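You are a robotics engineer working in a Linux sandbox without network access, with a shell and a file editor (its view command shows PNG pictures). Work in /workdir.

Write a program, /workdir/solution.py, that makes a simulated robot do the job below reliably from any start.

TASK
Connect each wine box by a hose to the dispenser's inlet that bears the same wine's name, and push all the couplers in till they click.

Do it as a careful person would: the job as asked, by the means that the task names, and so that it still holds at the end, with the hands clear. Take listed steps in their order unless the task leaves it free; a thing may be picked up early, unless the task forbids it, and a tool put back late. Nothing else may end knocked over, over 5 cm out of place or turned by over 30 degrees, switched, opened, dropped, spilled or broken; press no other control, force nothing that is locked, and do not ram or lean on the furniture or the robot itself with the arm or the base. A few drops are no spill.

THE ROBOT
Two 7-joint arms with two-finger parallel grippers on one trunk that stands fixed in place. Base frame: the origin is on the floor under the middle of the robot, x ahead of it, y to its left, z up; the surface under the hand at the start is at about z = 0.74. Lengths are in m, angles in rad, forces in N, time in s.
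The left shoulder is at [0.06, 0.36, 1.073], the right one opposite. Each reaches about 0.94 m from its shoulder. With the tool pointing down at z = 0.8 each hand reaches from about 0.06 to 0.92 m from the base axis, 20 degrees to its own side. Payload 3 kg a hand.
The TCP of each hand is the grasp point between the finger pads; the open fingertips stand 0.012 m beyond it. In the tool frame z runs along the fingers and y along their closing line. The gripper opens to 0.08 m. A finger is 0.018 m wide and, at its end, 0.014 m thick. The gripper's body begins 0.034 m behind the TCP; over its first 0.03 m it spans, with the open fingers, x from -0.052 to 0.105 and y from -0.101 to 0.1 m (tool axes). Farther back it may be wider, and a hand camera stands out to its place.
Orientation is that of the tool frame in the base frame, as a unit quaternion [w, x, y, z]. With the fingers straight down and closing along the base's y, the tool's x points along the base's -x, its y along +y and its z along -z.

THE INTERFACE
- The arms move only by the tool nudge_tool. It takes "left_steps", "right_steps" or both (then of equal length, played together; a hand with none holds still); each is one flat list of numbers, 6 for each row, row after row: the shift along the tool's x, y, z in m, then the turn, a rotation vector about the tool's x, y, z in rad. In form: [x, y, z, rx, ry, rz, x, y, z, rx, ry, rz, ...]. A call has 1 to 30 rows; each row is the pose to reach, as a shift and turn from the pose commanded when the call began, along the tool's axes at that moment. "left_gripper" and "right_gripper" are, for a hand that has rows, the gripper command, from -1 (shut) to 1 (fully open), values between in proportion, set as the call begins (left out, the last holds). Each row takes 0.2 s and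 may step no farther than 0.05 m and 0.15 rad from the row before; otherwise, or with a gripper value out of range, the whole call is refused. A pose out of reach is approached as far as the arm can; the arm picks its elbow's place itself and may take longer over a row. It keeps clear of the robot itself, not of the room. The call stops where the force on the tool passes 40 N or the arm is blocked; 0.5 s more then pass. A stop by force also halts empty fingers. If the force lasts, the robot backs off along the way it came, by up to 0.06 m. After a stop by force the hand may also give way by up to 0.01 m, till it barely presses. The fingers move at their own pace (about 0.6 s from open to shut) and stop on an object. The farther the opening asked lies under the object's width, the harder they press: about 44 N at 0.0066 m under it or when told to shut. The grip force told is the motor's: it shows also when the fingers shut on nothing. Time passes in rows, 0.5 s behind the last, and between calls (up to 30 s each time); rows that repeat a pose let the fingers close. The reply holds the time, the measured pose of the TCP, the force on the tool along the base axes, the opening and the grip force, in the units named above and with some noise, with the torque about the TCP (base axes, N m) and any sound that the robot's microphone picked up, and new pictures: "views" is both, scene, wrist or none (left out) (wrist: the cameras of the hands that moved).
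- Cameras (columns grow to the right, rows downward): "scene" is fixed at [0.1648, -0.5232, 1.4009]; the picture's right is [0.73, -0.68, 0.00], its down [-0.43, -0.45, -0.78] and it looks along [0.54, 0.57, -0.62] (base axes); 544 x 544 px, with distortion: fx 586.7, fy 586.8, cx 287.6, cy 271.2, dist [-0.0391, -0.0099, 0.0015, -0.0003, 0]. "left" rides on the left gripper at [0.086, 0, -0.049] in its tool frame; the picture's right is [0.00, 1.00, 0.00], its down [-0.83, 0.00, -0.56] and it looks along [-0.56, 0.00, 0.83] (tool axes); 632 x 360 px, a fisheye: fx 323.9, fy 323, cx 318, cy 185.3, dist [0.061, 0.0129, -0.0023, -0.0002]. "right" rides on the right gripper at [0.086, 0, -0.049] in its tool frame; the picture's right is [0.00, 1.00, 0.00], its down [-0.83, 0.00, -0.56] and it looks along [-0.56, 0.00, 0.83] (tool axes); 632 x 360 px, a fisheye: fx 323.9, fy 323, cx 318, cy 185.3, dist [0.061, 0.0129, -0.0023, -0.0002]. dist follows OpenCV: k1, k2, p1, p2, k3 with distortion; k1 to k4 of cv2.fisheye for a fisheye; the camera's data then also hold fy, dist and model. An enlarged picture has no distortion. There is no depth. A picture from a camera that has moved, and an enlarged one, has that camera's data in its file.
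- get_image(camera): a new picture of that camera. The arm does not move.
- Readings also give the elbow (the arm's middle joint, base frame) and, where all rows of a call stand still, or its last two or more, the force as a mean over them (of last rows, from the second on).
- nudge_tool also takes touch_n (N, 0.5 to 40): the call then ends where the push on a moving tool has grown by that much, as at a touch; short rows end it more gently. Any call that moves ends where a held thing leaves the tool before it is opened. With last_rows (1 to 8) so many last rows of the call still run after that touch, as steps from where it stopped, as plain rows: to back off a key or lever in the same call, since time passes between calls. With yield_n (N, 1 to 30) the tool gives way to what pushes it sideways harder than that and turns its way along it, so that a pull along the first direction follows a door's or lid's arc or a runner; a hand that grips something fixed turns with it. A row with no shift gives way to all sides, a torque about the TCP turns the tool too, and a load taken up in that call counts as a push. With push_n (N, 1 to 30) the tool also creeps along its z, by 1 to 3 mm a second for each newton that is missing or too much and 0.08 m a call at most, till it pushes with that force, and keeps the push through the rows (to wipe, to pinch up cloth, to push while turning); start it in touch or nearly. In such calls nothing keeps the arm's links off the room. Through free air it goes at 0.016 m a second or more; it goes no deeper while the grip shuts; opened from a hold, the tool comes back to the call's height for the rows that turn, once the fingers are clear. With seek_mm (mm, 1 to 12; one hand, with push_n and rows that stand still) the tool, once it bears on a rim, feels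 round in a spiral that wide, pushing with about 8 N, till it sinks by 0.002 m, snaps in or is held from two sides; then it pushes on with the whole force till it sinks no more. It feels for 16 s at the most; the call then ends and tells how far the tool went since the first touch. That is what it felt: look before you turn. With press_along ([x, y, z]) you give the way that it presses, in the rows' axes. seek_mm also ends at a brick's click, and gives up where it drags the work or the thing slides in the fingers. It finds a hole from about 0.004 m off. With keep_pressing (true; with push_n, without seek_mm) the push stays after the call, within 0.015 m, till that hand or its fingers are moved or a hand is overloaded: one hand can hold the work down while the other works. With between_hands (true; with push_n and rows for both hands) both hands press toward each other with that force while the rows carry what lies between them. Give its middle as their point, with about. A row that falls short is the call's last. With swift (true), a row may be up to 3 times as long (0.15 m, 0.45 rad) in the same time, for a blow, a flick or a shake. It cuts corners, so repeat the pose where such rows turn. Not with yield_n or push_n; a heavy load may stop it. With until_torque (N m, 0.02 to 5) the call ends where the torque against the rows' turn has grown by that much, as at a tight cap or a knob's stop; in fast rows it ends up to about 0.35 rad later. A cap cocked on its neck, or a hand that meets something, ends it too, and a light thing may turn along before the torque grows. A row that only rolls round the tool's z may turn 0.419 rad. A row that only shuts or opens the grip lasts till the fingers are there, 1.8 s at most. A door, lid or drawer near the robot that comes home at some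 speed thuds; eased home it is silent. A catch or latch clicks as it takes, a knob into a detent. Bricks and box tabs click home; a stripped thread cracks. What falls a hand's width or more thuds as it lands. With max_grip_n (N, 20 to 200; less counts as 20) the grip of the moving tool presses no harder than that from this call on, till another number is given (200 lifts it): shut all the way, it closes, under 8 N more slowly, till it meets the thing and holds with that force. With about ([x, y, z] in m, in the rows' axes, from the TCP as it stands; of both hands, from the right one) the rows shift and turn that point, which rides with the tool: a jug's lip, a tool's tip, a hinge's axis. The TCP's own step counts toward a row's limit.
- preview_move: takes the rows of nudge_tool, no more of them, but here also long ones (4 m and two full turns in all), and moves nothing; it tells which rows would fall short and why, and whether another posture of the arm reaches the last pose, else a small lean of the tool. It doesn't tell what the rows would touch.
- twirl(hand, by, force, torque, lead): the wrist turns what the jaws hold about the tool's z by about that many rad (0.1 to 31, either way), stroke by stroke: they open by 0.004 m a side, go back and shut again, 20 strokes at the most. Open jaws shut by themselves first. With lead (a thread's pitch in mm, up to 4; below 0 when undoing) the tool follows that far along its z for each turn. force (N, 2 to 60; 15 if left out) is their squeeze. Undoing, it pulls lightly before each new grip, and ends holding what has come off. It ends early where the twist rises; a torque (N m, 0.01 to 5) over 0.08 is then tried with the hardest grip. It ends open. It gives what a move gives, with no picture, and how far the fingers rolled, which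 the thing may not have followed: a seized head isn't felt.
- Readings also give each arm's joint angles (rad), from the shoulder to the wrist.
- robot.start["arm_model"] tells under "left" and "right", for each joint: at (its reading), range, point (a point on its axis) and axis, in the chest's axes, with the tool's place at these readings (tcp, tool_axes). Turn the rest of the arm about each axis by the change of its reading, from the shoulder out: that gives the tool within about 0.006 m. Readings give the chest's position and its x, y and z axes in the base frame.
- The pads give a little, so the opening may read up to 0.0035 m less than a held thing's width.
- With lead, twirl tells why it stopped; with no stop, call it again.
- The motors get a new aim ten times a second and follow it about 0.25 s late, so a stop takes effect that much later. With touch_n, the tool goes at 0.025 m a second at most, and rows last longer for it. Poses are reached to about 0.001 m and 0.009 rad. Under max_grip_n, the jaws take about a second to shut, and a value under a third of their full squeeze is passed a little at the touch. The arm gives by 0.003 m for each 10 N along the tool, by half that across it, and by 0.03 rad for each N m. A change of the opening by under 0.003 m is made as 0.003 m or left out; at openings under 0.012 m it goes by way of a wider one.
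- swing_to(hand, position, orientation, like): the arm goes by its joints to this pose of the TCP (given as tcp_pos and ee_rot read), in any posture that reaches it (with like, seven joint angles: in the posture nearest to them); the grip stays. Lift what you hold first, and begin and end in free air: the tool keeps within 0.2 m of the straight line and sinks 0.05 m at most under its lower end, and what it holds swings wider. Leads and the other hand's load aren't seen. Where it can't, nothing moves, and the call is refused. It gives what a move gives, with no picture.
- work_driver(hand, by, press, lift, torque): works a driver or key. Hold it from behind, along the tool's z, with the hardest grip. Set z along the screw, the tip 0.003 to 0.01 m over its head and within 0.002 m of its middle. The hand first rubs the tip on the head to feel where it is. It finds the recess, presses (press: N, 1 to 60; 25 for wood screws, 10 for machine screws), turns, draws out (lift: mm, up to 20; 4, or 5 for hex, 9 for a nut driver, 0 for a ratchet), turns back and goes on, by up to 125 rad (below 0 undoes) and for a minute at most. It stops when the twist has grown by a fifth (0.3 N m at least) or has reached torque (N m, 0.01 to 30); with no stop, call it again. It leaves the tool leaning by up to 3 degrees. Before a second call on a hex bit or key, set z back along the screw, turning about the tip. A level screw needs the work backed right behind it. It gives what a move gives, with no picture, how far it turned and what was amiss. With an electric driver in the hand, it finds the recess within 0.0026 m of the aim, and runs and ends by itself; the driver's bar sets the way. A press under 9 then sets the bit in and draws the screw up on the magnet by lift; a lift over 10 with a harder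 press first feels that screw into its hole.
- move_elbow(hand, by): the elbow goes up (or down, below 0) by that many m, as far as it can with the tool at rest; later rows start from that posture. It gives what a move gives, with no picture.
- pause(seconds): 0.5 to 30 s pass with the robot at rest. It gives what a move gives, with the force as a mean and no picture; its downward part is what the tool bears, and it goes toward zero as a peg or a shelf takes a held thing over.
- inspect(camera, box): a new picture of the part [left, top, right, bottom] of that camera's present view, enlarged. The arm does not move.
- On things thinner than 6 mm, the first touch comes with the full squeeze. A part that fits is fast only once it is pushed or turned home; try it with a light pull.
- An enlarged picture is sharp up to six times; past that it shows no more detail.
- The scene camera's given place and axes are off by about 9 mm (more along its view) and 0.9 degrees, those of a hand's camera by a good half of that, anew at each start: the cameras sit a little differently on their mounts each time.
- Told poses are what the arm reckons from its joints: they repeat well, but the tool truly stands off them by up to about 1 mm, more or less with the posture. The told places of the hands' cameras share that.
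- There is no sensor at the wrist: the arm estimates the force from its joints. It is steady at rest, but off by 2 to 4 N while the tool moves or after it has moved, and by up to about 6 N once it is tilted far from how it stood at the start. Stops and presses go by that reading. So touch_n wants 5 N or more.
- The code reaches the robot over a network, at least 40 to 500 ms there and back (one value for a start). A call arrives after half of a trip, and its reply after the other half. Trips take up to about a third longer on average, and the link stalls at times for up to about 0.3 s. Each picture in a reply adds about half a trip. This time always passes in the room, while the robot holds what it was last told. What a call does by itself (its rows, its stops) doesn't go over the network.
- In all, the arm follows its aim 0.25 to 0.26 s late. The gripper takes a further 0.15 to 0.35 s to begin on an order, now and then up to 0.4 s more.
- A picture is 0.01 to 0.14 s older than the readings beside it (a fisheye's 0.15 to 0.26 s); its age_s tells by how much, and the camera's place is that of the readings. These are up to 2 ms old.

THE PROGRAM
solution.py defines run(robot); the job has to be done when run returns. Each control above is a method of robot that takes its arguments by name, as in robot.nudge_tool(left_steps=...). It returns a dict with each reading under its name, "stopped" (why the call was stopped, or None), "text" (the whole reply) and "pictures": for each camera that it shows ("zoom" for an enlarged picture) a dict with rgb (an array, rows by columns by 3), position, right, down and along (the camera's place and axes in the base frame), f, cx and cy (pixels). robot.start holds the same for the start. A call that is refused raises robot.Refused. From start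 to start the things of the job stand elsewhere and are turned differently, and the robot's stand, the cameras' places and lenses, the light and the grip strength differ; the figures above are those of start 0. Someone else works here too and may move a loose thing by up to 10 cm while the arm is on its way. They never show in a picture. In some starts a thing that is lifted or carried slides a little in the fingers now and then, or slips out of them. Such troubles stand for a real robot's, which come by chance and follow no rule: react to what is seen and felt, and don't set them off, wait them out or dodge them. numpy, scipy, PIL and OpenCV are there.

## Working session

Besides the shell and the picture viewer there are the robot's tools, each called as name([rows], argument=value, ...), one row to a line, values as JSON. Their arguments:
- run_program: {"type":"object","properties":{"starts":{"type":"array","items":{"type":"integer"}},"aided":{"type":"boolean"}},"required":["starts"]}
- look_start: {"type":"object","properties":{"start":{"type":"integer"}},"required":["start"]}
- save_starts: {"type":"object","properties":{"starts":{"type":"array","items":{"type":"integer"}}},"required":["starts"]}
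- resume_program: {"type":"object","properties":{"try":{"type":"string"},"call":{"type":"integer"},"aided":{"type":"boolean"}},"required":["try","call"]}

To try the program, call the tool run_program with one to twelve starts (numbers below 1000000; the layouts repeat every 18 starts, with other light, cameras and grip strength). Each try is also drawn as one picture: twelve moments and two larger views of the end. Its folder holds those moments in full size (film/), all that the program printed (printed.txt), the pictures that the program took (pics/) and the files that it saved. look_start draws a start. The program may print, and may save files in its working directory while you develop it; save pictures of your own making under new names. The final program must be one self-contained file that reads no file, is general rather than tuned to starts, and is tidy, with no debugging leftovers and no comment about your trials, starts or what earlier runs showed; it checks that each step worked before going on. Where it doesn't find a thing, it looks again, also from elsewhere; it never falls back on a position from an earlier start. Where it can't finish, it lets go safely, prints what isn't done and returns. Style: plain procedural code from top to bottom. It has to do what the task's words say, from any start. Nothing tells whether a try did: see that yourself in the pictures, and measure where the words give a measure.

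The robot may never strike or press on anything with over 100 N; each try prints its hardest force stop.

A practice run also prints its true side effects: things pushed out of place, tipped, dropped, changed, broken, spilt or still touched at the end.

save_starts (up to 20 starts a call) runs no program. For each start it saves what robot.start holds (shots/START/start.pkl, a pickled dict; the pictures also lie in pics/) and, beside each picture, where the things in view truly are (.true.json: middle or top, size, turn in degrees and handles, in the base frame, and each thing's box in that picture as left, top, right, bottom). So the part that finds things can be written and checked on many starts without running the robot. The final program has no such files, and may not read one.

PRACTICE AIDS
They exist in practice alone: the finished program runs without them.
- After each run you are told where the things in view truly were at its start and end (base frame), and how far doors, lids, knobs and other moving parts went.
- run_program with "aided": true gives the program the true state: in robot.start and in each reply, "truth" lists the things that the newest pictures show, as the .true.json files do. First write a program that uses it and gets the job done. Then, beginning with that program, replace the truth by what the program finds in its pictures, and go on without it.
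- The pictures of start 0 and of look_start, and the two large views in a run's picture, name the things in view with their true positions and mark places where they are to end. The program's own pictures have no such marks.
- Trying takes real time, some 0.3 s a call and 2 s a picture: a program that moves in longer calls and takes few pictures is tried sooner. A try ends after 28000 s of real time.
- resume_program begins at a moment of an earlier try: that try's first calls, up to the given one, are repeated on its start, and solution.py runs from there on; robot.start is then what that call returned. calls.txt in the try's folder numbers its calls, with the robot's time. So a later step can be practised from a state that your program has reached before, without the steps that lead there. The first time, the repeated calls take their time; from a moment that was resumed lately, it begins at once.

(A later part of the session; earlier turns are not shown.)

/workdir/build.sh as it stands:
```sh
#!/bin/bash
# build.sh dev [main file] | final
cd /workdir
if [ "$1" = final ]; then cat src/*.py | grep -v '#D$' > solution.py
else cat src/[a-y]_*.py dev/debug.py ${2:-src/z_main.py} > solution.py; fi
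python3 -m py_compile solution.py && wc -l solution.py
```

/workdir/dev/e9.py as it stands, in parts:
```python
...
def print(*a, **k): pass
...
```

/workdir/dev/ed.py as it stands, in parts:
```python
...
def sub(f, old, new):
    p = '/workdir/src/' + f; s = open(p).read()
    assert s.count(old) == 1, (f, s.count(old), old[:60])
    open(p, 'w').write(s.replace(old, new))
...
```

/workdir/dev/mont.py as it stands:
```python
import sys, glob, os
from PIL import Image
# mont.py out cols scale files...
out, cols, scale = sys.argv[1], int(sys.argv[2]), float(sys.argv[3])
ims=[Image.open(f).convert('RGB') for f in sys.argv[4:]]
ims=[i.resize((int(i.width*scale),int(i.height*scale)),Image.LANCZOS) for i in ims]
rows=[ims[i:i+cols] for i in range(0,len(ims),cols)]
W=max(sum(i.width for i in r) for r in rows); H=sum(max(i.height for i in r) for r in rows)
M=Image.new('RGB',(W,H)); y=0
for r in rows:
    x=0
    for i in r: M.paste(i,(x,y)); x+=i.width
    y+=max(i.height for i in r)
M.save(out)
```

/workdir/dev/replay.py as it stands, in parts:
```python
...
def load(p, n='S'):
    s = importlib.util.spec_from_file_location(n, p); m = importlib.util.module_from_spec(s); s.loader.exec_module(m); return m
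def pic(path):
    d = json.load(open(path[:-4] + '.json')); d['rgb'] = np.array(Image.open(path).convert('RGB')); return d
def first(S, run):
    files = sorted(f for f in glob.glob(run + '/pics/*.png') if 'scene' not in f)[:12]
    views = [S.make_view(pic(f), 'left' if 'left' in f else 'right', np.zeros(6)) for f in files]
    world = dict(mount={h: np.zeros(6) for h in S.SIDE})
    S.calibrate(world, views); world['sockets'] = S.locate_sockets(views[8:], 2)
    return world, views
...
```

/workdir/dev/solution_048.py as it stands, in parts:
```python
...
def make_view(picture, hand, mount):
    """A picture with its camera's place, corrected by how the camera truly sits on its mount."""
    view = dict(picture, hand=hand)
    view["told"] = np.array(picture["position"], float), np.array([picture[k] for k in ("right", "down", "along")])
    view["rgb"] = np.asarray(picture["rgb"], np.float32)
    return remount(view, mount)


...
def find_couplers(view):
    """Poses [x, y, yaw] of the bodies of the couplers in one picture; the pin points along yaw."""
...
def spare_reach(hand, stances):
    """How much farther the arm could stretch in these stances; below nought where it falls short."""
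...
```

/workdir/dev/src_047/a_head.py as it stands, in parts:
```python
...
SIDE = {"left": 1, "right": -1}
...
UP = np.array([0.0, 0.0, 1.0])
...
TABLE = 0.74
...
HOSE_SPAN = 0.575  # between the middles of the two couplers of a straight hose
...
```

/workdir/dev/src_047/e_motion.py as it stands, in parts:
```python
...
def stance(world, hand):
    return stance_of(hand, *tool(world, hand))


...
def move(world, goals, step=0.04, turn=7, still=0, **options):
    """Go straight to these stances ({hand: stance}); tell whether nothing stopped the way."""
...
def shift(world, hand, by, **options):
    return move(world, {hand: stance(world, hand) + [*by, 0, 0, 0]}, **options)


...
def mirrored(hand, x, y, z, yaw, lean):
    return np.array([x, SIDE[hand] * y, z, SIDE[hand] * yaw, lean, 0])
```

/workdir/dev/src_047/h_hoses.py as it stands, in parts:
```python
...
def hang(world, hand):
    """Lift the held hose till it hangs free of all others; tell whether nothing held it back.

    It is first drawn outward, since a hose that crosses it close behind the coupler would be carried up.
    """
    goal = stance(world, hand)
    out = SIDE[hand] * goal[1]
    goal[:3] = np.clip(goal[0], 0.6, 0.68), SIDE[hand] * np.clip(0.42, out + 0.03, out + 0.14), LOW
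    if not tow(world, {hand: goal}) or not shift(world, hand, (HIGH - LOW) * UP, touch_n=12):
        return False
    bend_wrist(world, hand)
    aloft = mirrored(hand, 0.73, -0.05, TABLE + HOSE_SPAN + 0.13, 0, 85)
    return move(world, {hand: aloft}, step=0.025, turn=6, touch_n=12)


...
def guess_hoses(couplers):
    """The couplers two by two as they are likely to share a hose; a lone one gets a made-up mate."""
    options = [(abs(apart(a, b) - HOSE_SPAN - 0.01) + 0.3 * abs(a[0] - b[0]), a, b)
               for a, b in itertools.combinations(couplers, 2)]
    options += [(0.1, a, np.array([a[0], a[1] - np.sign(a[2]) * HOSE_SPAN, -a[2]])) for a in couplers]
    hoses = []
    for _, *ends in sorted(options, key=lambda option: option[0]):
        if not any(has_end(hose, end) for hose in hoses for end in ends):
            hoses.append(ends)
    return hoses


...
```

```bash
cd /workdir && cat src/f_room.py; grep -n "def look_over" -A25 src/*.py; grep -n "def lying_couplers" -A22 src/*.py
```

```text
# ---------------------------------------------------------------- room for the hand

def hand_hull(stances, gaps=None):
    """Points on the outside of the gripper in these stances; with gaps, on its opened fingers too."""
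    bar = np.linspace(-0.101, 0.101, 13)
    body = [(x, y, z) for half, z in ((0.017, -0.034), (0.025, -0.07), (0.025, -0.11))
            for x in (-half, half) for y in bar]
    body += [(x, y, z) for x, z in ((-0.052, -0.046), (-0.052, -0.084)) for y in (-0.025, -0.008, 0.008, 0.025)]
    body += [(x, y, z) for x, z in ((0.0965, -0.052), (0.112, -0.071), (0.077, -0.065)) for y in (-0.013, 0.013)]
    points = np.broadcast_to(body, (len(stances), len(body), 3))
    if gaps is not None:
        corners = (0.009, 0.012), (0, 0.012), (-0.009, 0.012), (-0.009, 0)
        finger = [(x, y, z) for x, z in corners for y in (0, 0.007, 0.014)]
        finger += [(-0.011, 0.026, -0.02), (0.011, 0.026, -0.02)]
        finger = np.array(finger) + np.reshape(gaps, (-1, 1, 1)) * [0, 0.5, 0]
        points = np.concatenate([points, finger, finger * [1, -1, 1]], 1)
    return stances[:, None, :3] + points @ hand_axes(*stances[:, 3:].T).transpose(0, 2, 1)


def standing_blocks(sockets):
    """The boxes, the dispenser and the plugged couplers, as (place, yaw, near end, far end, half width, top)."""
    tops = [TABLE + (BOX_HEIGHT if s["box"] else DISPENSER_HEIGHT) for s in sockets]
    blocks = [(s["place"], s["yaw"], 0, BOX_DEPTH, BOX_WIDTH / 2, top) for s, top in zip(sockets, tops)]
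    plugged = [(s["place"], s["yaw"], -0.05, 0, BODY_RADIUS, SOCKET_Z + BODY_RADIUS) for s in sockets if s["filled"]]
    return blocks + plugged


def lying_blocks(couplers):
    places = [(np.r_[pose[:2], 0], pose[2]) for pose in couplers]
    bodies = [(*place, -BODY_LENGTH / 2, BODY_LENGTH / 2, BODY_RADIUS, TABLE + 2 * BODY_RADIUS) for place in places]
    return bodies + [(*place, -0.025, 0.028, PIN_RADIUS, TABLE + BODY_RADIUS + PIN_RADIUS) for place in places]


def clearance(points, blocks):
    """How far each set of points keeps from the blocks; below nought where it enters one."""
    least = np.full(points.shape[:-2], 1.0)
    for place, yaw, near, far, half, top in blocks:
        ahead, left = (points - place) @ heading(yaw), (points - place) @ heading(yaw + 90)
        outside = np.max([near - ahead, ahead - far, np.abs(left) - half, points[..., 2] - top], 0)
        least = np.minimum(least, outside.min(-1))
    return least


def spare_reach(hand, stances):
    """How much farther the arm could stretch in these stances; below nought where it falls short."""
    along = hand_axes(*np.moveaxis(stances[..., 3:], -1, 0))[..., 2]
    wrist = stances[..., :3] - 0.207 * along - SHOULDER * [1, SIDE[hand], 1]
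    axial = (wrist * along).sum(-1)
    spare = 0.71 - np.hypot(axial, np.linalg.norm(wrist - axial[..., None] * along, axis=-1) - 0.088)
    return np.where(np.abs(SIDE[hand] * stances[..., 3] - 50) <= 95, spare, -1)


def on_hose(view, points):
    """Which of these points have a hose or a coupler at them: something paler and warmer than its surroundings."""
    if "hoses" not in view:
        surroundings = cv2.medianBlur(view["rgb"].astype(np.uint8), 51)
        red, green, _ = np.moveaxis(np.log((view["rgb"] + 8) / (surroundings + 8.0)), -1, 0)
        view["hoses"] = np.float32((red > 0.17) & (red - green > 0.07))
    values, inside = sample(view, points, view["hoses"])
    return inside & (values > 0.5)


def clutter_round(view, pose):
    """The points round a lying coupler that other hoses cover."""
    ahead, left = flat_grid(np.arange(-0.13, 0.061, 0.002), np.arange(-0.06, 0.061, 0.002))
    own = (np.abs(left) < np.where(np.abs(ahead) < 0.019, 0.0125, np.maximum(0.007, -0.18 * ahead))) & (ahead < 0.031)
    points = on_table(pose, ahead, left)
    return points[on_hose(view, points) & ~own]


def raised_hoses(sockets):
    """Points on the stretch of each plugged hose that stands off the table."""
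    stretch = np.arange(0.04, 0.115, 0.003)
    return np.reshape([s["place"] - np.outer(stretch, heading(s["yaw"])) for s in sockets if s["filled"]], (-1, 3))


def crossings(world, view, pose):
    """How far ahead of a lying coupler's middle other hoses cross its line."""
    ahead = np.arange(-0.06, 0.05, 0.002)
    left, right = (ahead[on_hose(view, on_table(pose, ahead, np.full_like(ahead, lane)))] for lane in (0.015, -0.015))
    seen = np.add.outer(left, right)[np.abs(np.subtract.outer(left, right)) < 0.02] / 2
    raised = raised_hoses(world["sockets"]) - np.r_[pose[:2], 0]
    return np.unique(np.r_[seen, (raised @ heading(pose[2]))[np.abs(raised @ heading(pose[2] + 90)) < 0.012]].round(3))


def swept(points, stances, gaps, near, far):
    """How many of these points the fingers sweep as they shut in each stance, between near and far ahead of the TCP."""
    ahead, left = (((points - stances[:, None, :3]) * heading(stances[:, 3:4] + turn)).sum(-1) for turn in (0, 90))
    return ((np.abs(left) < gaps[:, None] / 2 + 0.015) & (ahead > near) & (ahead < far)).sum(1)


def best_grip(world, hand, pose, couplers, view, holds_at):
    """The best stance and opening to grip at one of these places (behind a coupler's middle, raised), or None.

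    The hand lines up with the coupler where it can, else it comes askew and its fingers turn the
    coupler as they shut.  They keep off other hoses, or grip high enough to pass over one that lies alongside.
    """
    openings = 0.023, 0.027, 0.034, 0.045, 0.06, 0.08
    choices = itertools.product(range(-65, 66, 5), (25, LEAN, 42, 49), openings, (-0.005, 0, 0.005), holds_at)
    twist, lean, gaps, aside, back, rise = np.array([(*choice[:-1], *choice[-1]) for choice in choices]).T
    yaws = wrap(pose[2] + twist - 90 * SIDE[hand]) + 90 * SIDE[hand]
    places = on_table(pose, -back, aside * gaps / 0.05) + np.outer(GRIP_RISE + rise, UP)
    stances = np.column_stack([places, yaws, lean, 0 * lean])
    cost = (twist / 30) ** 2 + ((lean - LEAN) / 12) ** 2 + 10 * gaps + 40 * np.abs(aside) + 400 * rise
    cost += 80 * (back - GRIP_BACK)
    needed = 0.02 + 0.015 * np.abs(np.sin(np.radians(twist))) + 0.1 * (back - GRIP_BACK)
    reach = spare_reach(hand, stances)
    cost += 100 * np.maximum(0.01 - reach, 0)
    fit = (reach > 0) & (gaps * np.cos(np.radians(twist)) > needed)
    stances, twist, gaps, rise, cost = (values[fit] for values in (stances, twist, gaps, rise, cost))

    others = lying_blocks([c for c in couplers if 0.01 < apart(c, pose) < 0.16])
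    hull = hand_hull(stances, gaps)
    between = on_table(stances[:, [0, 1, 3]], np.zeros(9), np.linspace(-0.5, 0.5, 9) * gaps[:, None])
    room = np.min([clearance(hull, standing_blocks(world["sockets"])) - 0.003,
                   clearance(hull, others + lying_blocks([pose])) - 0.001,
                   clearance(between, others) - 0.003], 0)
    across = on_table(pose, *flat_grid(crossings(world, view, pose), np.linspace(-0.03, 0.03, 13)))
    straddling = swept(np.vstack([across, raised_hoses(world["sockets"])]), stances, gaps, -0.012, 0.016) > 0
    cost += 200 * np.maximum(0.003 - room, 0) + 100 * ((room < 0) | straddling)
    clutter = clutter_round(view, pose)
    cost += np.where(rise > 0, 3, 12) * np.minimum(swept(clutter, stances, gaps, -0.006, 0.01) / 12, 1)
    cost += np.minimum(swept(clutter, stances, gaps, -0.025, 0.015) / 40, 1)
    for tried in world["tried"]:
        cost += 3 * (np.hypot(*(stances - tried)[:, :2].T) < 0.02) * (1 + (np.abs(stances[:, 3] - tried[3]) < 12))
    if not (cost < 100).any():
        return None
    best = cost.argmin()
    return {"stance": stances[best], "twist": twist[best], "gap": gaps[best], "cost": cost[best], "pull": 0}


def plan_grasp(world, hand, pose, couplers, view):
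    """How to take a coupler; one that lies under another hose or in a tight spot is first pulled clear by its hose."""
    across = crossings(world, view, pose)
    free = not ((across > -0.022) & (across < 0.034)).any()
    plan = free and best_grip(world, hand, pose, couplers, view, [(GRIP_BACK, 0), (GRIP_BACK, 0.005)])
    if plan:
        return plan
    pull = 0.055 - across[(across > -0.05) & (across < 0.034)].min(initial=0.045)
    behind = [(max(pull - 0.025, 0.035) + more, 0) for more in (0, 0.012, 0.024)]
    plan = best_grip(world, hand, pose, couplers, view, behind)
    return plan and {**plan, "pull": pull, "cost": plan["cost"] + 2}


def free_spot(world, hand, view, near):
    """A pose near this one, on bare table, where a coupler can be taken with the hand in line."""
    middle = np.mean([s["place"][1] for s in world["sockets"] if not s["box"]])
    ys = np.clip(near[1], middle - 0.45, middle + 0.45) + np.arange(-0.08, 0.081, 0.01)
    poses = np.array(list(itertools.product(np.arange(0.605, 0.71, 0.01), ys, SIDE[hand] * np.arange(0, 91, 15))))
    stances = np.array([(x, y, TABLE + BODY_RADIUS + GRIP_RISE, yaw, LEAN, 0) for x, y, yaw in poses])
    hull = hand_hull(stances, np.full(len(poses), 0.04))
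    room = np.minimum(clearance(hull, standing_blocks(world["sockets"])), spare_reach(hand, stances))
    ahead, left = flat_grid(np.arange(-0.03, 0.031, 0.004), np.arange(-0.032, 0.033, 0.004))
    cost = 30 * on_hose(view, on_table(poses, ahead, left)).mean(1) + 100 * np.maximum(0.02 - room, 0)
    cost += 10 * np.hypot(*(poses - near)[:, :2].T) + np.abs(wrap(poses[:, 2] - near[2])) / 60
    if holds(world, OTHER[hand]):
        cost += 200 * np.maximum(np.hypot(*(poses[:, :2] - tool(world, OTHER[hand])[0][:2]).T) - HOSE_SPAN + 0.02, 0)
    return poses[cost.argmin()]


def line_up(hand, socket, grip, short, roll):
    """The stance that sets the held pin on the socket's axis, with its tip this far short of the mouth."""
    tip, way = grip
    righting = Rotation.align_vectors([hand_axes(0, LEAN, 0)[0]], [way])[0].as_matrix()
    axes = hand_axes(socket["yaw"], LEAN, roll) @ righting
    return stance_of(hand, socket["place"] - short * heading(socket["yaw"]) - axes @ tip, axes)


def plug_room(sockets, hand, socket, grip=NOMINAL_GRIP):
    """The roll about the pin that suits this socket best, and the room that the hand then has."""
    rolls = np.arange(-21, 22, 3)
    stances = np.array([line_up(hand, socket, grip, -PIN_LENGTH, roll) for roll in rolls])
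    room = clearance(hand_hull(stances), standing_blocks(sockets))
    reach = spare_reach(hand, stances)
    best = np.argmax(np.minimum(room, 0.012) + 3 * np.minimum(reach, 0.004) - 0.0001 * np.abs(rolls))
    return rolls[best], room[best]
src/g_boxes.py:29:def look_over(world):
src/g_boxes.py-30-    hover(world, {hand: overview(hand) for hand in SIDE})
src/g_boxes.py-31-    for hand in SIDE:
src/g_boxes.py-32-        reset_posture(world, hand)
src/g_boxes.py-33-    move(world, {hand: overview(hand) for hand in SIDE}, still=3)
src/g_boxes.py-34-    return [look(world, hand) for hand in SIDE]
src/g_boxes.py-35-
src/g_boxes.py-36-
src/g_boxes.py-37-def update_sockets(world, views):
src/g_boxes.py-38-    """Follow the boxes that have moved, and note sockets that are open again."""
src/g_boxes.py-39-    open_now = locate_sockets(views, 1)
src/g_boxes.py-40-    for box in (True, False):
src/g_boxes.py-41-        known = [socket for socket in world["sockets"] if socket["box"] == box]
src/g_boxes.py-42-        seen = [socket for socket in open_now if socket["box"] == box]
src/g_boxes.py-43-        gaps = np.array([[apart(k["place"], s["place"]) + 0.02 * k["filled"] for s in seen] for k in known])
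src/g_boxes.py-44-        for i, j in zip(*linear_sum_assignment(gaps)):
src/g_boxes.py-45-            if gaps[i, j] < (0.13 if box and not known[i]["filled"] else 0.03):
src/g_boxes.py-46-                known[i].update(place=seen[j]["place"], yaw=seen[j]["yaw"], filled=False)
src/g_boxes.py-47-
src/g_boxes.py-48-
src/g_boxes.py-49-def lying_couplers(world, views):
src/g_boxes.py-50-    """The couplers that lie on the table, each from the view that sees it most nearly from above."""
src/g_boxes.py-51-    taken = [s["place"] - 0.015 * heading(s["yaw"]) for s in world["sockets"] if s["filled"]]
src/g_boxes.py-52-    taken += [tool(world, hand)[0] - GRIP_RISE * UP for hand in SIDE if holds(world, hand)]
src/g_boxes.py-53-    sights = [(view, pose) for view in views for pose in find_couplers(view)]
src/g_boxes.py-54-    couplers = []
src/g_boxes.py:49:def lying_couplers(world, views):
src/g_boxes.py-50-    """The couplers that lie on the table, each from the view that sees it most nearly from above."""
src/g_boxes.py-51-    taken = [s["place"] - 0.015 * heading(s["yaw"]) for s in world["sockets"] if s["filled"]]
src/g_boxes.py-52-    taken += [tool(world, hand)[0] - GRIP_RISE * UP for hand in SIDE if holds(world, hand)]
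src/g_boxes.py-53-    sights = [(view, pose) for view in views for pose in find_couplers(view)]
src/g_boxes.py-54-    couplers = []
src/g_boxes.py-55-    for view, pose in sorted(sights, key=lambda sight: apart(sight[0]["place"], sight[1])):
src/g_boxes.py-56-        middle = np.r_[pose[:2], TABLE + BODY_RADIUS]
src/g_boxes.py-57-        on_a_face = clearance(middle[None], standing_blocks([{**s, "filled": False} for s in world["sockets"]])) < 0.003
src/g_boxes.py-58-        off_table = any(apart(at_height(view, middle, place[2]), place) < 0.018 for place in taken)
src/g_boxes.py-59-        if not on_a_face and not off_table and all(apart(pose, other) > 0.015 for other in couplers):
src/g_boxes.py-60-            couplers.append(pose)
src/g_boxes.py-61-    return couplers
src/g_boxes.py-62-
src/g_boxes.py-63-
src/g_boxes.py-64-def way_to_rail(world, box):
src/g_boxes.py-65-    """How far a box can slide along its length; the rail runs behind the dispenser."""
src/g_boxes.py-66-    rail = np.median([s["place"][0] for s in world["sockets"] if not s["box"]]) + BOX_DEPTH
src/g_boxes.py-67-    ahead, aside, _ = heading(box["yaw"])
src/g_boxes.py-68-    return (rail - box["place"][0] - BOX_WIDTH / 2 * abs(aside)) / ahead - BOX_DEPTH
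src/g_boxes.py-69-
src/g_boxes.py-70-
src/g_boxes.py-71-def turned(box, yaw):
```

```bash
cd /workdir && cat > dev/probe.py <<'E'

def run(robot):
    world = {"robot": robot, "now": robot.start, "heard": "", "mount": {hand: np.zeros(6) for hand in SIDE},
             "sockets": [], "pairs": [], "grip": {}, "held_at": {}, "spare": [], "tried": []}
    hand = "left"
    print(stance(world, "left"), stance(world, "right"))
    move(world, {"right": np.array([0.50, -0.30, 1.05, 60, 45, 0])})
    start = stance(world, hand)
    aloft = mirrored(hand, 0.73, -0.05, TABLE + HOSE_SPAN + 0.13, 0, 85)
    for share in (0.0, 0.3, 0.5, 0.65, 0.8, 0.9, 1.0):
        move(world, {hand: start + share * (aloft - start)}, step=0.025, turn=6, touch_n=12)
        robot.get_image(camera="scene")
        robot.get_image(camera="right")
    x, y, outward = 0.625, -0.09, 1
    arc = [(x + 0.06, -0.02, 0.6, 0, 85), (x + 0.05, 0.2, 0.52, 15, 70), (x + 0.01, 0.43, 0.3, 50, 50)]
    for ahead, out, height, yaw, lean in arc:
        move(world, {hand: mirrored(hand, ahead, outward * y + out, TABLE + height, yaw, lean)}, step=0.025, turn=6)
        robot.get_image(camera="scene")
        robot.get_image(camera="right")
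E
./build.sh dev dev/probe.py
```

```text
1302 solution.py
```

resume_program(try="049_start264115", call=113)

```text
start 264115: the program ran to its end; ended at 367 s after 31 calls; force stops 0; side effects: wine hose3 a is still touched; picture: runs/051_start264115/film.png
truly, at the start (base frame, m): wine hose middle [0.563, -0.006, 0.744]; hose coupler middle [0.565, 0.291, 0.749], turned 0.0 degrees; hose coupler middle [0.561, -0.302, 0.749], turned 0.0 degrees; wine hose middle [0.634, 0.071, 0.746]; hose coupler middle [0.584, 0.36, 0.749], turned 4.0 degrees; hose coupler middle [0.749, -0.2, 0.749], turned 24.0 degrees; wine hose middle [0.653, -0.055, 0.745]; hose coupler middle [0.699, 0.237, 0.749], turned -25.0 degrees; hose coupler middle [0.624, -0.35, 0.749], turned -6.0 degrees; wine hose middle [0.692, 0.047, 0.744]; hose coupler middle [0.645, 0.34, 0.749], turned 8.0 degrees; hose coupler middle [0.731, -0.247, 0.749], turned 8.0 degrees; rose wine box middle [0.858, -0.217, 0.807], turned -91.0 degrees; tawny wine box middle [0.86, -0.363, 0.807], turned -91.0 degrees
truly, at the end (base frame, m): wine hose middle [0.626, 0.179, 0.764]; hose coupler middle [0.778, 0.231, 0.79], turned -89.0 degrees; hose coupler middle [0.776, 0.104, 0.79], turned 94.0 degrees; wine hose middle [0.639, 0.086, 0.745]; hose coupler middle [0.584, 0.376, 0.749], turned 7.0 degrees; hose coupler middle [0.74, -0.192, 0.749], turned 25.0 degrees; wine hose middle [0.697, -0.057, 0.744]; hose coupler middle [0.754, 0.234, 0.749], turned -16.0 degrees; hose coupler middle [0.684, -0.351, 0.749], turned 5.0 degrees; wine hose middle [0.579, 0.157, 0.846]; hose coupler middle [0.638, 0.344, 1.034], turned 5.0 degrees; hose coupler middle [0.613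, -0.088, 0.749], turned -169.0 degrees; white wine box middle [0.871, 0.381, 0.807], turned -83.0 degrees; red wine box middle [0.876, 0.231, 0.807], turned -90.0 degrees
[ 0.646  0.42   0.904 97.901 35.069 -0.03 ] [ 0.59  -0.36   0.985 -0.185 34.66   0.178]
```

```bash
cd /workdir && cp dev/solution_048.py solution.py; P=runs/051_start264115/pics; ls $P | grep png | tr '\n' ' '; python3 dev/mont.py v/m.png 3 0.9 $(ls $P/*right.png | tail -10); python3 dev/mont.py v/n.png 4 0.8 $(ls $P/*scene.png | tail -10)
```

```text
143_scene.png 144_right.png 146_scene.png 147_right.png 149_scene.png 150_right.png 152_scene.png 153_right.png 155_scene.png 156_right.png 158_scene.png 159_right.png 161_scene.png 162_right.png 164_scene.png 165_right.png 167_scene.png 168_right.png 170_scene.png 171_right.png 
```

View /workdir/v/m.png

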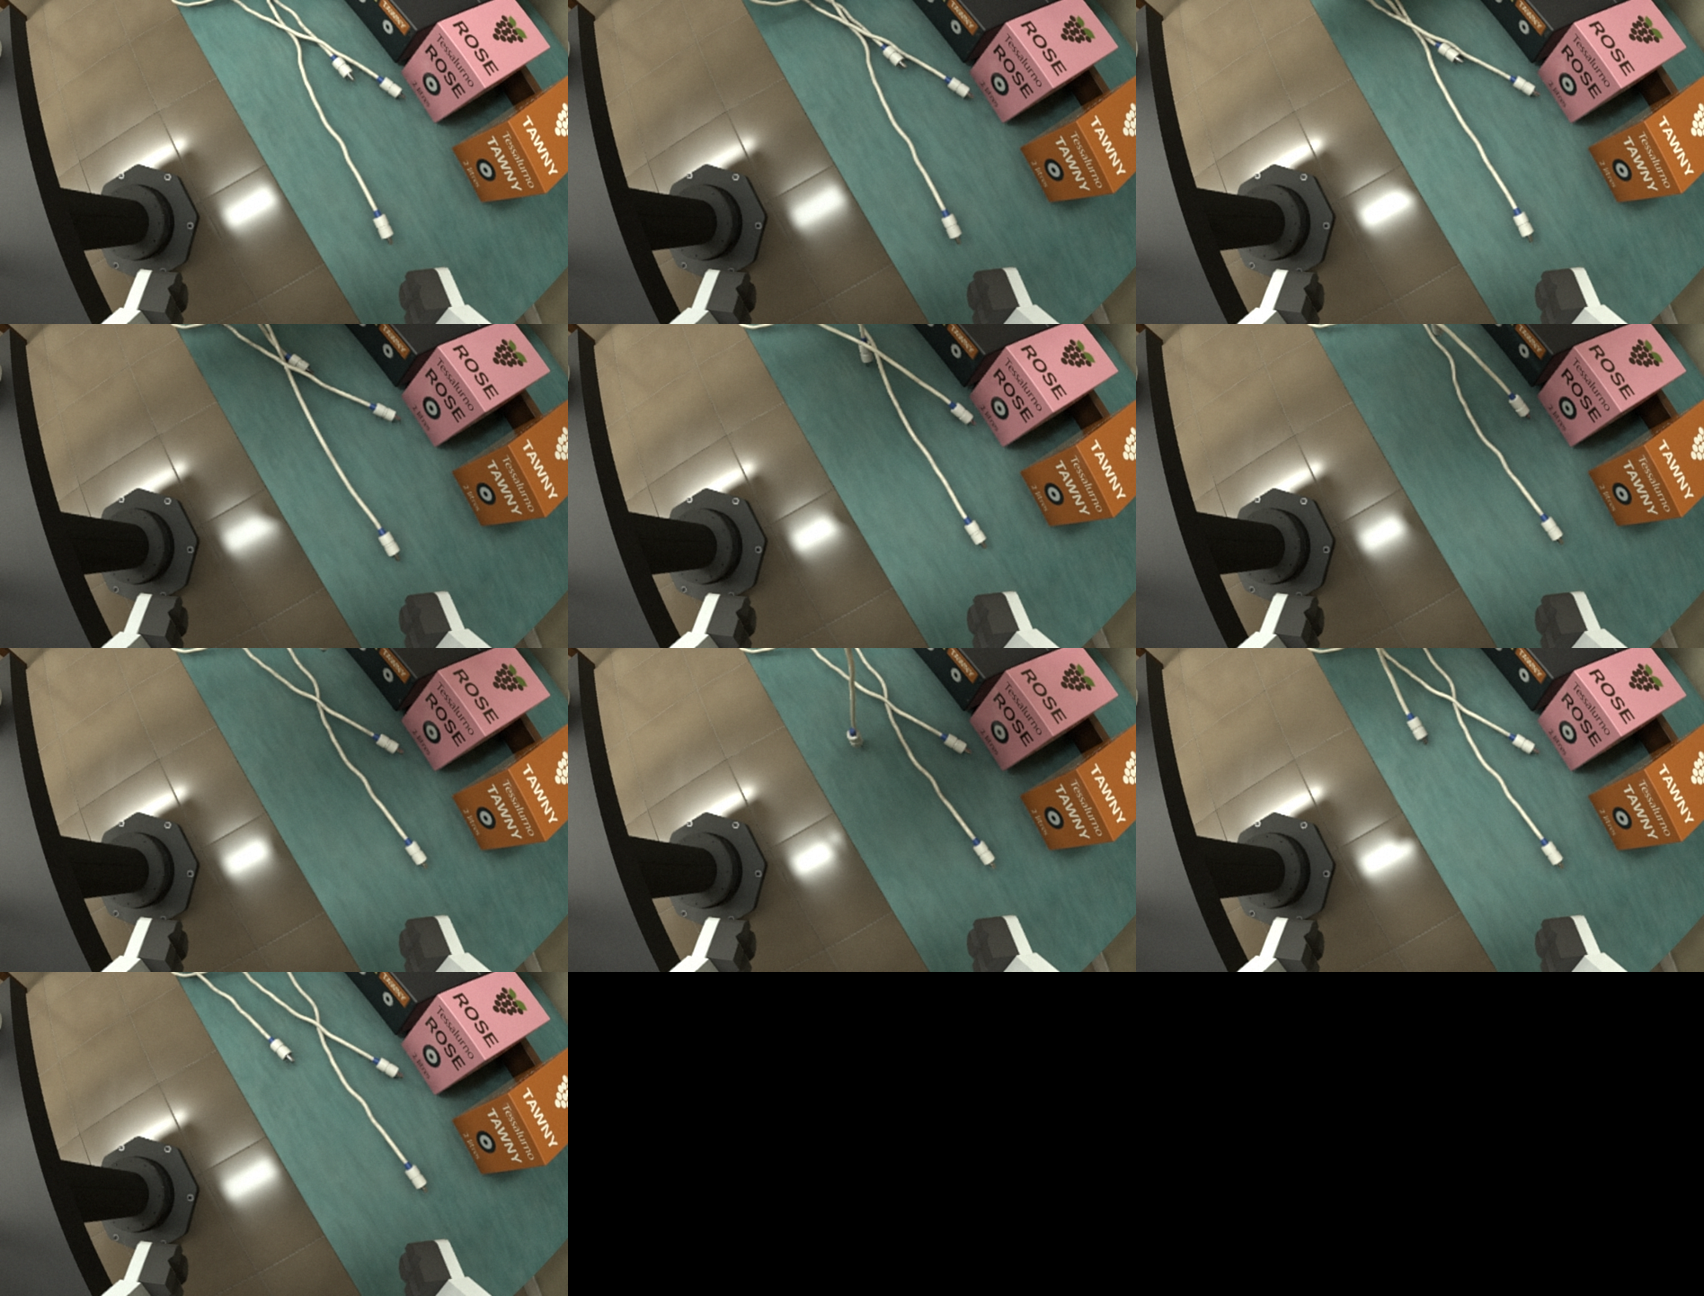

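```bash
cd /workdir && cat > dev/probe.py <<'E'

def run(robot):
    world = {"robot": robot, "now": robot.start, "heard": "", "mount": {hand: np.zeros(6) for hand in SIDE},
             "sockets": [], "pairs": [], "grip": {}, "held_at": {}, "spare": [], "tried": []}
    hand = "left"
    print(stance(world, "left"), stance(world, "right"), world["now"]["left_ft_force"])
    robot.get_image(camera="scene")
    move(world, {"right": np.array([0.50, -0.36, 1.0, 45, 75, 0])})
    robot.get_image(camera="right")
    robot.get_image(camera="left")
    for up in (0.04, 0.04, 0.04):
        print(shift(world, hand, up * UP, step=0.01, still=3), stance(world, hand), world["now"]["left_ft_force"])
        robot.get_image(camera="scene")
        robot.get_image(camera="right")
E
./build.sh dev dev/probe.py
```

```text
1297 solution.py
```

resume_program(try="049_start264115", call=114)

```text
start 264115: the program ran to its end; ended at 360 s after 13 calls; force stops 0; side effects: wine hose3 a is still touched; picture: runs/052_start264115/film.png
truly, at the start (base frame, m): wine hose middle [0.563, -0.006, 0.744]; hose coupler middle [0.565, 0.291, 0.749], turned 0.0 degrees; hose coupler middle [0.561, -0.302, 0.749], turned 0.0 degrees; wine hose middle [0.634, 0.071, 0.746]; hose coupler middle [0.584, 0.36, 0.749], turned 4.0 degrees; hose coupler middle [0.749, -0.2, 0.749], turned 24.0 degrees; wine hose middle [0.653, -0.055, 0.745]; hose coupler middle [0.699, 0.237, 0.749], turned -25.0 degrees; hose coupler middle [0.624, -0.35, 0.749], turned -6.0 degrees; wine hose middle [0.692, 0.047, 0.744]; hose coupler middle [0.645, 0.34, 0.749], turned 8.0 degrees; hose coupler middle [0.731, -0.247, 0.749], turned 8.0 degrees; rose wine box middle [0.858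, -0.217, 0.807], turned -91.0 degrees; tawny wine box middle [0.86, -0.363, 0.807], turned -91.0 degrees
truly, at the end (base frame, m): wine hose middle [0.626, 0.175, 0.764]; hose coupler middle [0.778, 0.231, 0.79], turned -89.0 degrees; hose coupler middle [0.776, 0.104, 0.79], turned 92.0 degrees; wine hose middle [0.617, 0.063, 0.745]; hose coupler middle [0.582, 0.352, 0.749], turned 1.0 degrees; hose coupler middle [0.733, -0.205, 0.75], turned 25.0 degrees; wine hose middle [0.686, -0.051, 0.744]; hose coupler middle [0.705, 0.244, 0.749], turned 2.0 degrees; hose coupler middle [0.617, -0.337, 0.749], turned -19.0 degrees; wine hose middle [0.691, -0.046, 1.261]; hose coupler middle [0.74, -0.048, 1.547], turned -19.0 degrees; hose coupler middle [0.695, -0.043, 0.965], turned -165.0 degrees; tawny wine box middle [0.874, -0.364, 0.807], turned -92.0 degrees; rose wine box middle [0.875, -0.217, 0.807], turned -91.0 degrees
[ 0.731 -0.048  1.446  0.085 84.894 -0.077] [ 0.59  -0.36   0.985 -0.184 34.803  0.178] [0.2, 2.4, -0.6]
True [ 0.731 -0.048  1.486  0.085 84.894 -0.077] [0.6, 2.0, -1.1]
True [ 0.731 -0.048  1.527  0.007 84.894 -0.162] [-0.8, 1.9, -0.7]
False [ 0.73  -0.049  1.548 -0.085 84.894  0.077] [-0.8, 1.5, -0.2]
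```

```bash
cd /workdir && cp dev/solution_048.py solution.py; P=runs/052_start264115/pics; ls $P | grep png | tr '\n' ' '; python3 dev/mont.py v/m.png 3 1 $(ls $P/*right.png | tail -4) $(ls $P/*scene.png | tail -4 | head -2)
```

```text
144_scene.png 146_right.png 147_left.png 149_scene.png 150_right.png 152_scene.png 153_right.png 155_scene.png 156_right.png 
```

View /workdir/v/m.png

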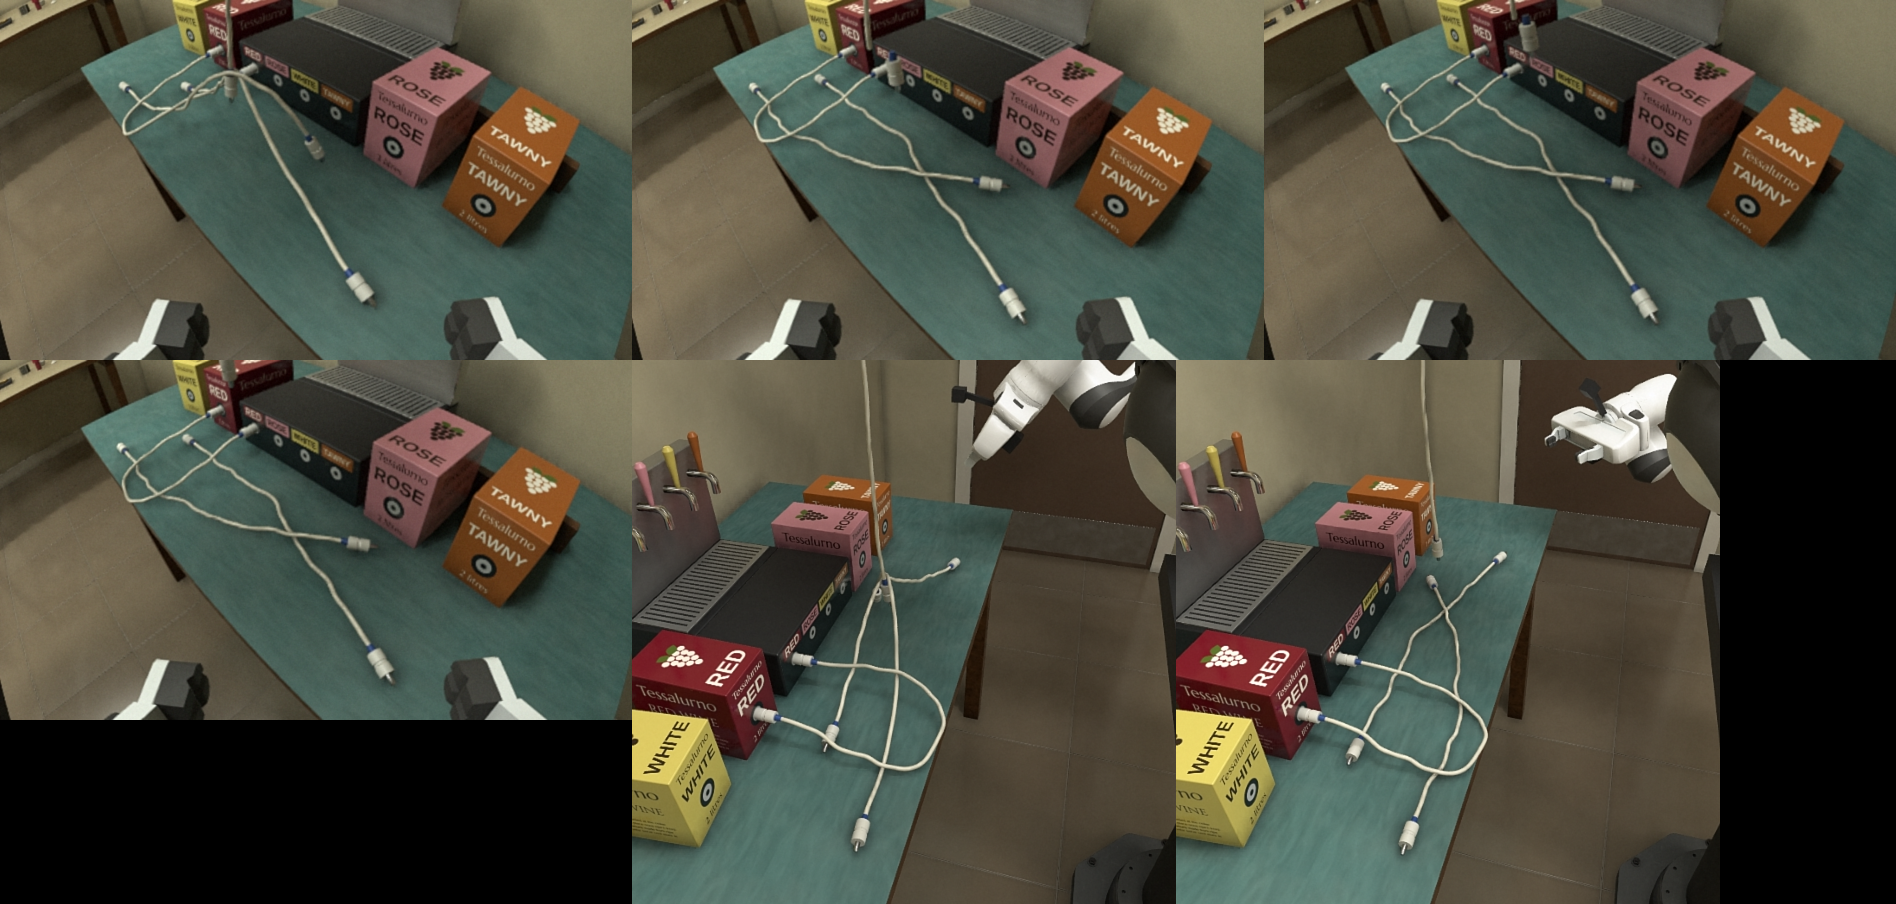

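```bash
cd /workdir && cat dev/mkresume.py dev/resume.py dev/ed.py; sed -n 1,28p src/g_boxes.py
```

```text
# mkresume.py RUN_startS nfilled: a main that starts with a known world
exec(open('/workdir/dev/t10.py').read())
run, n = sys.argv[1], int(sys.argv[2])
w, v = world_of(run)
for s in w['sockets']:
    if s['box']: s['place'] = s['place'] + max(way_to_rail(w, s), 0) * heading(s['yaw'])
for p in unfinished(w)[:n]:
    for s in p.values(): s['filled'] = True
S = [dict(place=s['place'].round(4).tolist(), yaw=float(s['yaw']), box=bool(s['box']), filled=s['filled']) for s in w['sockets']]
P = [{h: [i for i, t in enumerate(w['sockets']) if t is s][0] for h, s in p.items()} for p in w['pairs']]
main = open('/workdir/src/z_main.py').read()
main = main.replace('    views = first_look(world)\n', f'''    world["mount"] = {{h: np.array(m) for h, m in {dict((h, m.tolist()) for h, m in w['mount'].items())}.items()}}
    world["sockets"] = [dict(s, place=np.array(s["place"])) for s in {S}]
    views = look_over(world)
''').replace('pair_by_name(world["sockets"])', f'[{{h: world["sockets"][i] for h, i in p.items()}} for p in {P}]').replace('range(WINES + 6)', f'range({sys.argv[3] if len(sys.argv) > 3 else 3})')
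open('/workdir/dev/resume.py', 'w').write(main)


# ---------------------------------------------------------------- the job

def plugging_turn(world, pair):
    """Half-done pairs come first, then short loops near the middle, so that later hoses have few of them to get past."""
    middle = np.mean([s["place"][1] for s in world["sockets"] if not s["box"]])
    left, right = (socket["place"][1] - middle for socket in pair.values())
    return left - right + 0.2 * abs(left + right) - ends_in(pair)


def unfinished(world):
    return sorted([pair for pair in world["pairs"] if ends_in(pair) < 2], key=lambda pair: plugging_turn(world, pair))


def run(robot):
    world = {"robot": robot, "now": robot.start, "heard": "", "mount": {hand: np.zeros(6) for hand in SIDE},
             "sockets": [], "pairs": [], "grip": {}, "held_at": {}, "spare": [], "tried": []}
    world["mount"] = {h: np.array(m) for h, m in {'left': [-0.001744481614310819, -0.0023638637426656255, -0.007668441208019432, -0.004936104296289383, 0.002858237012517655, -0.0033638850776458317], 'right': [5.8015031924666645e-05, 7.072852010079727e-05, -0.007099331291605725, 0.007511940406379689, -0.0037658073235092657, 0.0018601746038146513]}.items()}
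    world["sockets"] = [dict(s, place=np.array(s["place"])) for s in [{'place': [0.7901, -0.3109, 0.79], 'yaw': 0.5, 'box': True, 'filled': False}, {'place': [0.7892, 0.2639, 0.79], 'yaw': -1.5, 'box': True, 'filled': False}, {'place': [0.7904, 0.4094, 0.79], 'yaw': -0.5, 'box': True, 'filled': False}, {'place': [0.7905, 0.1544, 0.79], 'yaw': 0.0, 'box': False, 'filled': False}, {'place': [0.7905, 0.0844, 0.79], 'yaw': 0.0, 'box': False, 'filled': False}, {'place': [0.7905, 0.0145, 0.79], 'yaw': 0.0, 'box': False, 'filled': False}, {'place': [0.7905, -0.0555, 0.79], 'yaw': 0.0, 'box': False, 'filled': False}, {'place': [0.7908, -0.1803, 0.79], 'yaw': -0.5, 'box': True, 'filled': False}]]
    world["pairs"] = [{h: world["sockets"][i] for h, i in p.items()} for p in [{'left': 6, 'right': 0}, {'left': 1, 'right': 3}, {'left': 2, 'right': 5}, {'left': 4, 'right': 7}]]
    experiment(world)

TARGETS = [("left", (0.68, 0.28))]
def experiment(world):
    views = look_over(world)
    for hand, near in TARGETS:
        couplers = lying_couplers(world, views)
        pose = min(couplers, key=lambda c: apart(c, near))
        say("couplers", couplers)
        plan = plan_grasp(world, hand, pose, couplers, min(views, key=lambda v: apart(v["place"], pose)))
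        if not plan or not take(world, hand, pose, plan["stance"][3], 0.1):
            say("not taken"); continue
        other = OTHER[hand]
        hover(world, {other: mirrored(other, 0.5, 0.45, HIGH + 0.1, -10, LEAN)})
        rise(world, hand, LOW)
        now = stance(world, hand)
        top = mirrored(hand, 0.72, 0.0, TABLE + 0.68, 0, 60)
        for share in (0.4, 0.7, 0.85, 1):
            bend_wrist(world, hand)
            ok = move(world, {hand: now + share * (top - now)}, step=0.025, turn=6, touch_n=14)
            say("up", ok, stance(world, hand), np.array(world["now"][hand + "_joint angles"]), world["now"][hand + "_ft_force"])
            world["robot"].get_image(camera="scene")
        for goal in (mirrored(hand, 0.70, -0.1, TABLE + 0.6, 0, 55), mirrored(hand, 0.66, 0.2, TABLE + 0.38, 40, 45), mirrored(hand, 0.63, 0.45, LOW, 80, LEAN)):
            bend_wrist(world, hand)
            ok = move(world, {hand: goal}, step=0.025, turn=6)
            say("down", ok, stance(world, hand), np.array(world["now"][hand + "_joint angles"]))
            world["robot"].get_image(camera="scene")
        lay_down(world, hand, mirrored(hand, 0.63, 0.47, 0, 80, 0)[[0, 1, 3]], LEAN)
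        views = look_over(world)
        world["robot"].get_image(camera="scene")
import re
def sub(f, old, new):
    p = '/workdir/src/' + f; s = open(p).read()
    assert s.count(old) == 1, (f, s.count(old), old[:60])
    open(p, 'w').write(s.replace(old, new))
def put(f, name, new):
    """replace a whole top-level function (new may be empty)"""
    p = '/workdir/src/' + f; s = open(p).read()
    m = re.search(r'^def %s\(.*?(?=^def |^# ---|\Z)' % name, s, re.S | re.M)
    assert m, name
    tail = s[m.end():]
    new = new.strip('\n')
    s = s[:m.start()] + (new + '\n\n\n' if new else '') + tail
    open(p, 'w').write(s.rstrip('\n') + '\n')


# ---------------------------------------------------------------- the table and the boxes

def overview(hand):
    return mirrored(hand, 0.59, 0.22, TABLE + 0.26, 0, 40)


def look_from(world, x, y, height, yaw, lean):
    """One picture from each hand, the left one in this stance and the right one in its mirror image."""
    hover(world, {hand: mirrored(hand, x, y, TABLE + height, yaw, lean) for hand in SIDE}, still=3)
    return [look(world, hand) for hand in SIDE]


def first_look(world):
    """Calibrate the cameras and find all sockets, looking from more places while some are missing."""
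    views = [make_view(world["robot"].start["pictures"][hand], hand, np.zeros(6)) for hand in SIDE]
    for place in ((0.58, 0.16, 0.22, 180, -10), (0.6, 0.28, 0.165, 180, -25), (0.6, 0.3, 0.22, 120, 10)):
        views += look_from(world, *place)
    for x, y in ((0.58, 0.26), (0.58, 0.15), (0.55, 0.36)):
        views += look_over(world) + look_from(world, x, y, 0.2, 0, 55)
        calibrate(world, views)
        world["sockets"] = locate_sockets(views[8:], 2)
        if sorted(socket["box"] for socket in world["sockets"]) == [False] * WINES + [True] * WINES:
            return views[-4:-2]
    return None
```

```bash
cd /workdir && python3 - <<'E'
exec(open('dev/replay.py').read())
S=load('dev/solution_048.py')
for x in (0.73,0.72,0.71,0.70):
    print(x,[round(float(S.spare_reach('left',S.mirrored('left',x,-0.05,z,0,85))),3) for z in (1.445,1.49,1.515,1.53,1.548)])
world,views=first(S,'runs/049_start264115')
for s in world['sockets']: print(s['place'],s['box'])
P='runs/049_start264115/pics/'
vs=[S.make_view(pic(P+f),'left' if 'left' in f else 'right',world['mount']['left' if 'left' in f else 'right']) for f in ('199_left.png','200_right.png','202_left.png','203_right.png')]
for v in vs: print(S.find_couplers(v))
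E
```

```text
0.73 [0.048, 0.024, 0.011, 0.002, -0.008]
0.72 [0.055, 0.031, 0.017, 0.009, -0.002]
0.71 [0.061, 0.038, 0.024, 0.015, 0.004]
0.7 [0.068, 0.044, 0.03, 0.021, 0.01]
[0.7517 0.3664 0.79  ] True
[ 0.7735 -0.2164  0.79  ] True
[ 0.7753 -0.3622  0.79  ] True
[0.7876 0.2337 0.79  ] True
[ 0.7902 -0.0357  0.79  ] False
[ 0.7902 -0.1059  0.79  ] False
[0.7903 0.0345 0.79  ] False
[0.7904 0.1047 0.79  ] False
[array([ 0.7021,  0.2152, 85.    ]), array([0.7956, 0.0914, 3.    ]), array([ 0.7946,  0.0055, -2.    ]), array([ 0.7971,  0.2324, -4.    ])]
[array([   0.6158,   -0.371 , -102.    ]), array([  0.6998,  -0.3025, -52.    ]), array([0.7934, 0.0742, 9.    ]), array([ 0.7031,  0.2239, 86.    ]), array([ 0.7958, -0.2153, -1.    ]), array([0.7948, 0.1553, 7.    ])]
[array([  0.7941,   0.053 , -10.    ]), array([ 0.7017,  0.2112, 85.    ]), array([ 0.7963,  0.2018, -1.    ])]
[array([  0.6985,  -0.3002, -52.    ]), array([   0.6162,   -0.367 , -102.    ])]
```

```bash
cd /workdir && python3 - <<'E'
exec(open('dev/ed.py').read())
sub('h_hoses.py','''    It is first drawn outward, since a hose that crosses it close behind the coupler would be carried up.
''','''    It is first drawn outward, since a hose that crosses it close behind the coupler would be carried up,
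    and it goes well above the table, since crossing hoses ride on the lower coupler before they slide off.
''')
sub('h_hoses.py','aloft = mirrored(hand, 0.73, -0.05, TABLE + HOSE_SPAN + 0.13, 0, 85)','aloft = mirrored(hand, 0.725, -0.05, TABLE + HOSE_SPAN + 0.205, 0, 85)')
sub('h_hoses.py','''    """The couplers two by two as they are likely to share a hose; a lone one gets a made-up mate."""''','''    """The couplers two by two as they are likely to share a hose; a lone one's mate may hang over the front edge."""''')
sub('h_hoses.py','np.array([a[0], a[1] - np.sign(a[2]) * HOSE_SPAN, -a[2]])','np.array([0.45, a[1] - np.sign(a[2]) * HOSE_SPAN, -a[2]])')
E
python3 dev/mkresume.py 049_start264115 2 3 2>&1 | tail -5; head -c 600 dev/t10.py; ./build.sh dev dev/resume.py
```

```text
exec(open('/workdir/dev/pics.py').read())
exec(open('/workdir/src/z_main.py').read())
import sys, time
def say(*a): pass
def keep(*a): pass
def world_of(run):
    w, v = first(run)
    w.update(sockets=locate_sockets(v[8:], 2), tried=[], now={h + '_finger_gap': 0 for h in SIDE}, spare=[], grip={}, held_at={}, heard='')
    w['pairs'] = pair_by_name(w['sockets'])
    return w, v
def pic(w, run, name):
    return load(f'/workdir/runs/{run}/pics/{name}.png', w['mount']['left' if 'left' in name else 'right'])
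def show(p): return p and {k: (np.round(v, 3).tolist()) for k, v in p.items()}
1326 solution.py
```

resume_program(try="049_start264115", call=168)

```text
start 264115: the program ran to its end; ended at 854 s after 139 calls; force stops 0; side effects: none; picture: runs/053_start264115/film.png
truly, at the start (base frame, m): wine hose middle [0.563, -0.006, 0.744]; hose coupler middle [0.565, 0.291, 0.749], turned 0.0 degrees; hose coupler middle [0.561, -0.302, 0.749], turned 0.0 degrees; wine hose middle [0.634, 0.071, 0.746]; hose coupler middle [0.584, 0.36, 0.749], turned 4.0 degrees; hose coupler middle [0.749, -0.2, 0.749], turned 24.0 degrees; wine hose middle [0.653, -0.055, 0.745]; hose coupler middle [0.699, 0.237, 0.749], turned -25.0 degrees; hose coupler middle [0.624, -0.35, 0.749], turned -6.0 degrees; wine hose middle [0.692, 0.047, 0.744]; hose coupler middle [0.645, 0.34, 0.749], turned 8.0 degrees; hose coupler middle [0.731, -0.247, 0.749], turned 8.0 degrees; rose wine box middle [0.858, -0.217, 0.807], turned -91.0 degrees; tawny wine box middle [0.86, -0.363, 0.807], turned -91.0 degrees
truly, at the end (base frame, m): wine hose middle [0.626, 0.18, 0.762]; hose coupler middle [0.777, 0.231, 0.79], turned -88.0 degrees; hose coupler middle [0.776, 0.104, 0.79], turned 93.0 degrees; wine hose middle [0.632, -0.229, 0.767]; hose coupler middle [0.776, -0.105, 0.79], turned -91.0 degrees; hose coupler middle [0.777, -0.364, 0.79], turned -91.0 degrees; wine hose middle [0.658, 0.162, 0.774]; hose coupler middle [0.773, 0.371, 0.79], turned -84.0 degrees; hose coupler middle [0.776, -0.035, 0.79], turned 90.0 degrees; wine hose middle [0.637, -0.117, 0.767]; hose coupler middle [0.776, 0.034, 0.789], turned -84.0 degrees; hose coupler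 middle [0.776, -0.216, 0.789], turned 104.0 degrees; rose wine box middle [0.875, -0.217, 0.807], turned -91.0 degrees; red wine box middle [0.876, 0.231, 0.807], turned -90.0 degrees; tawny wine box middle [0.875, -0.365, 0.807], turned -91.0 degrees; white wine box middle [0.871, 0.382, 0.807], turned -84.0 degrees
Done: every box is connected to its inlet, and each coupler has clicked.
```

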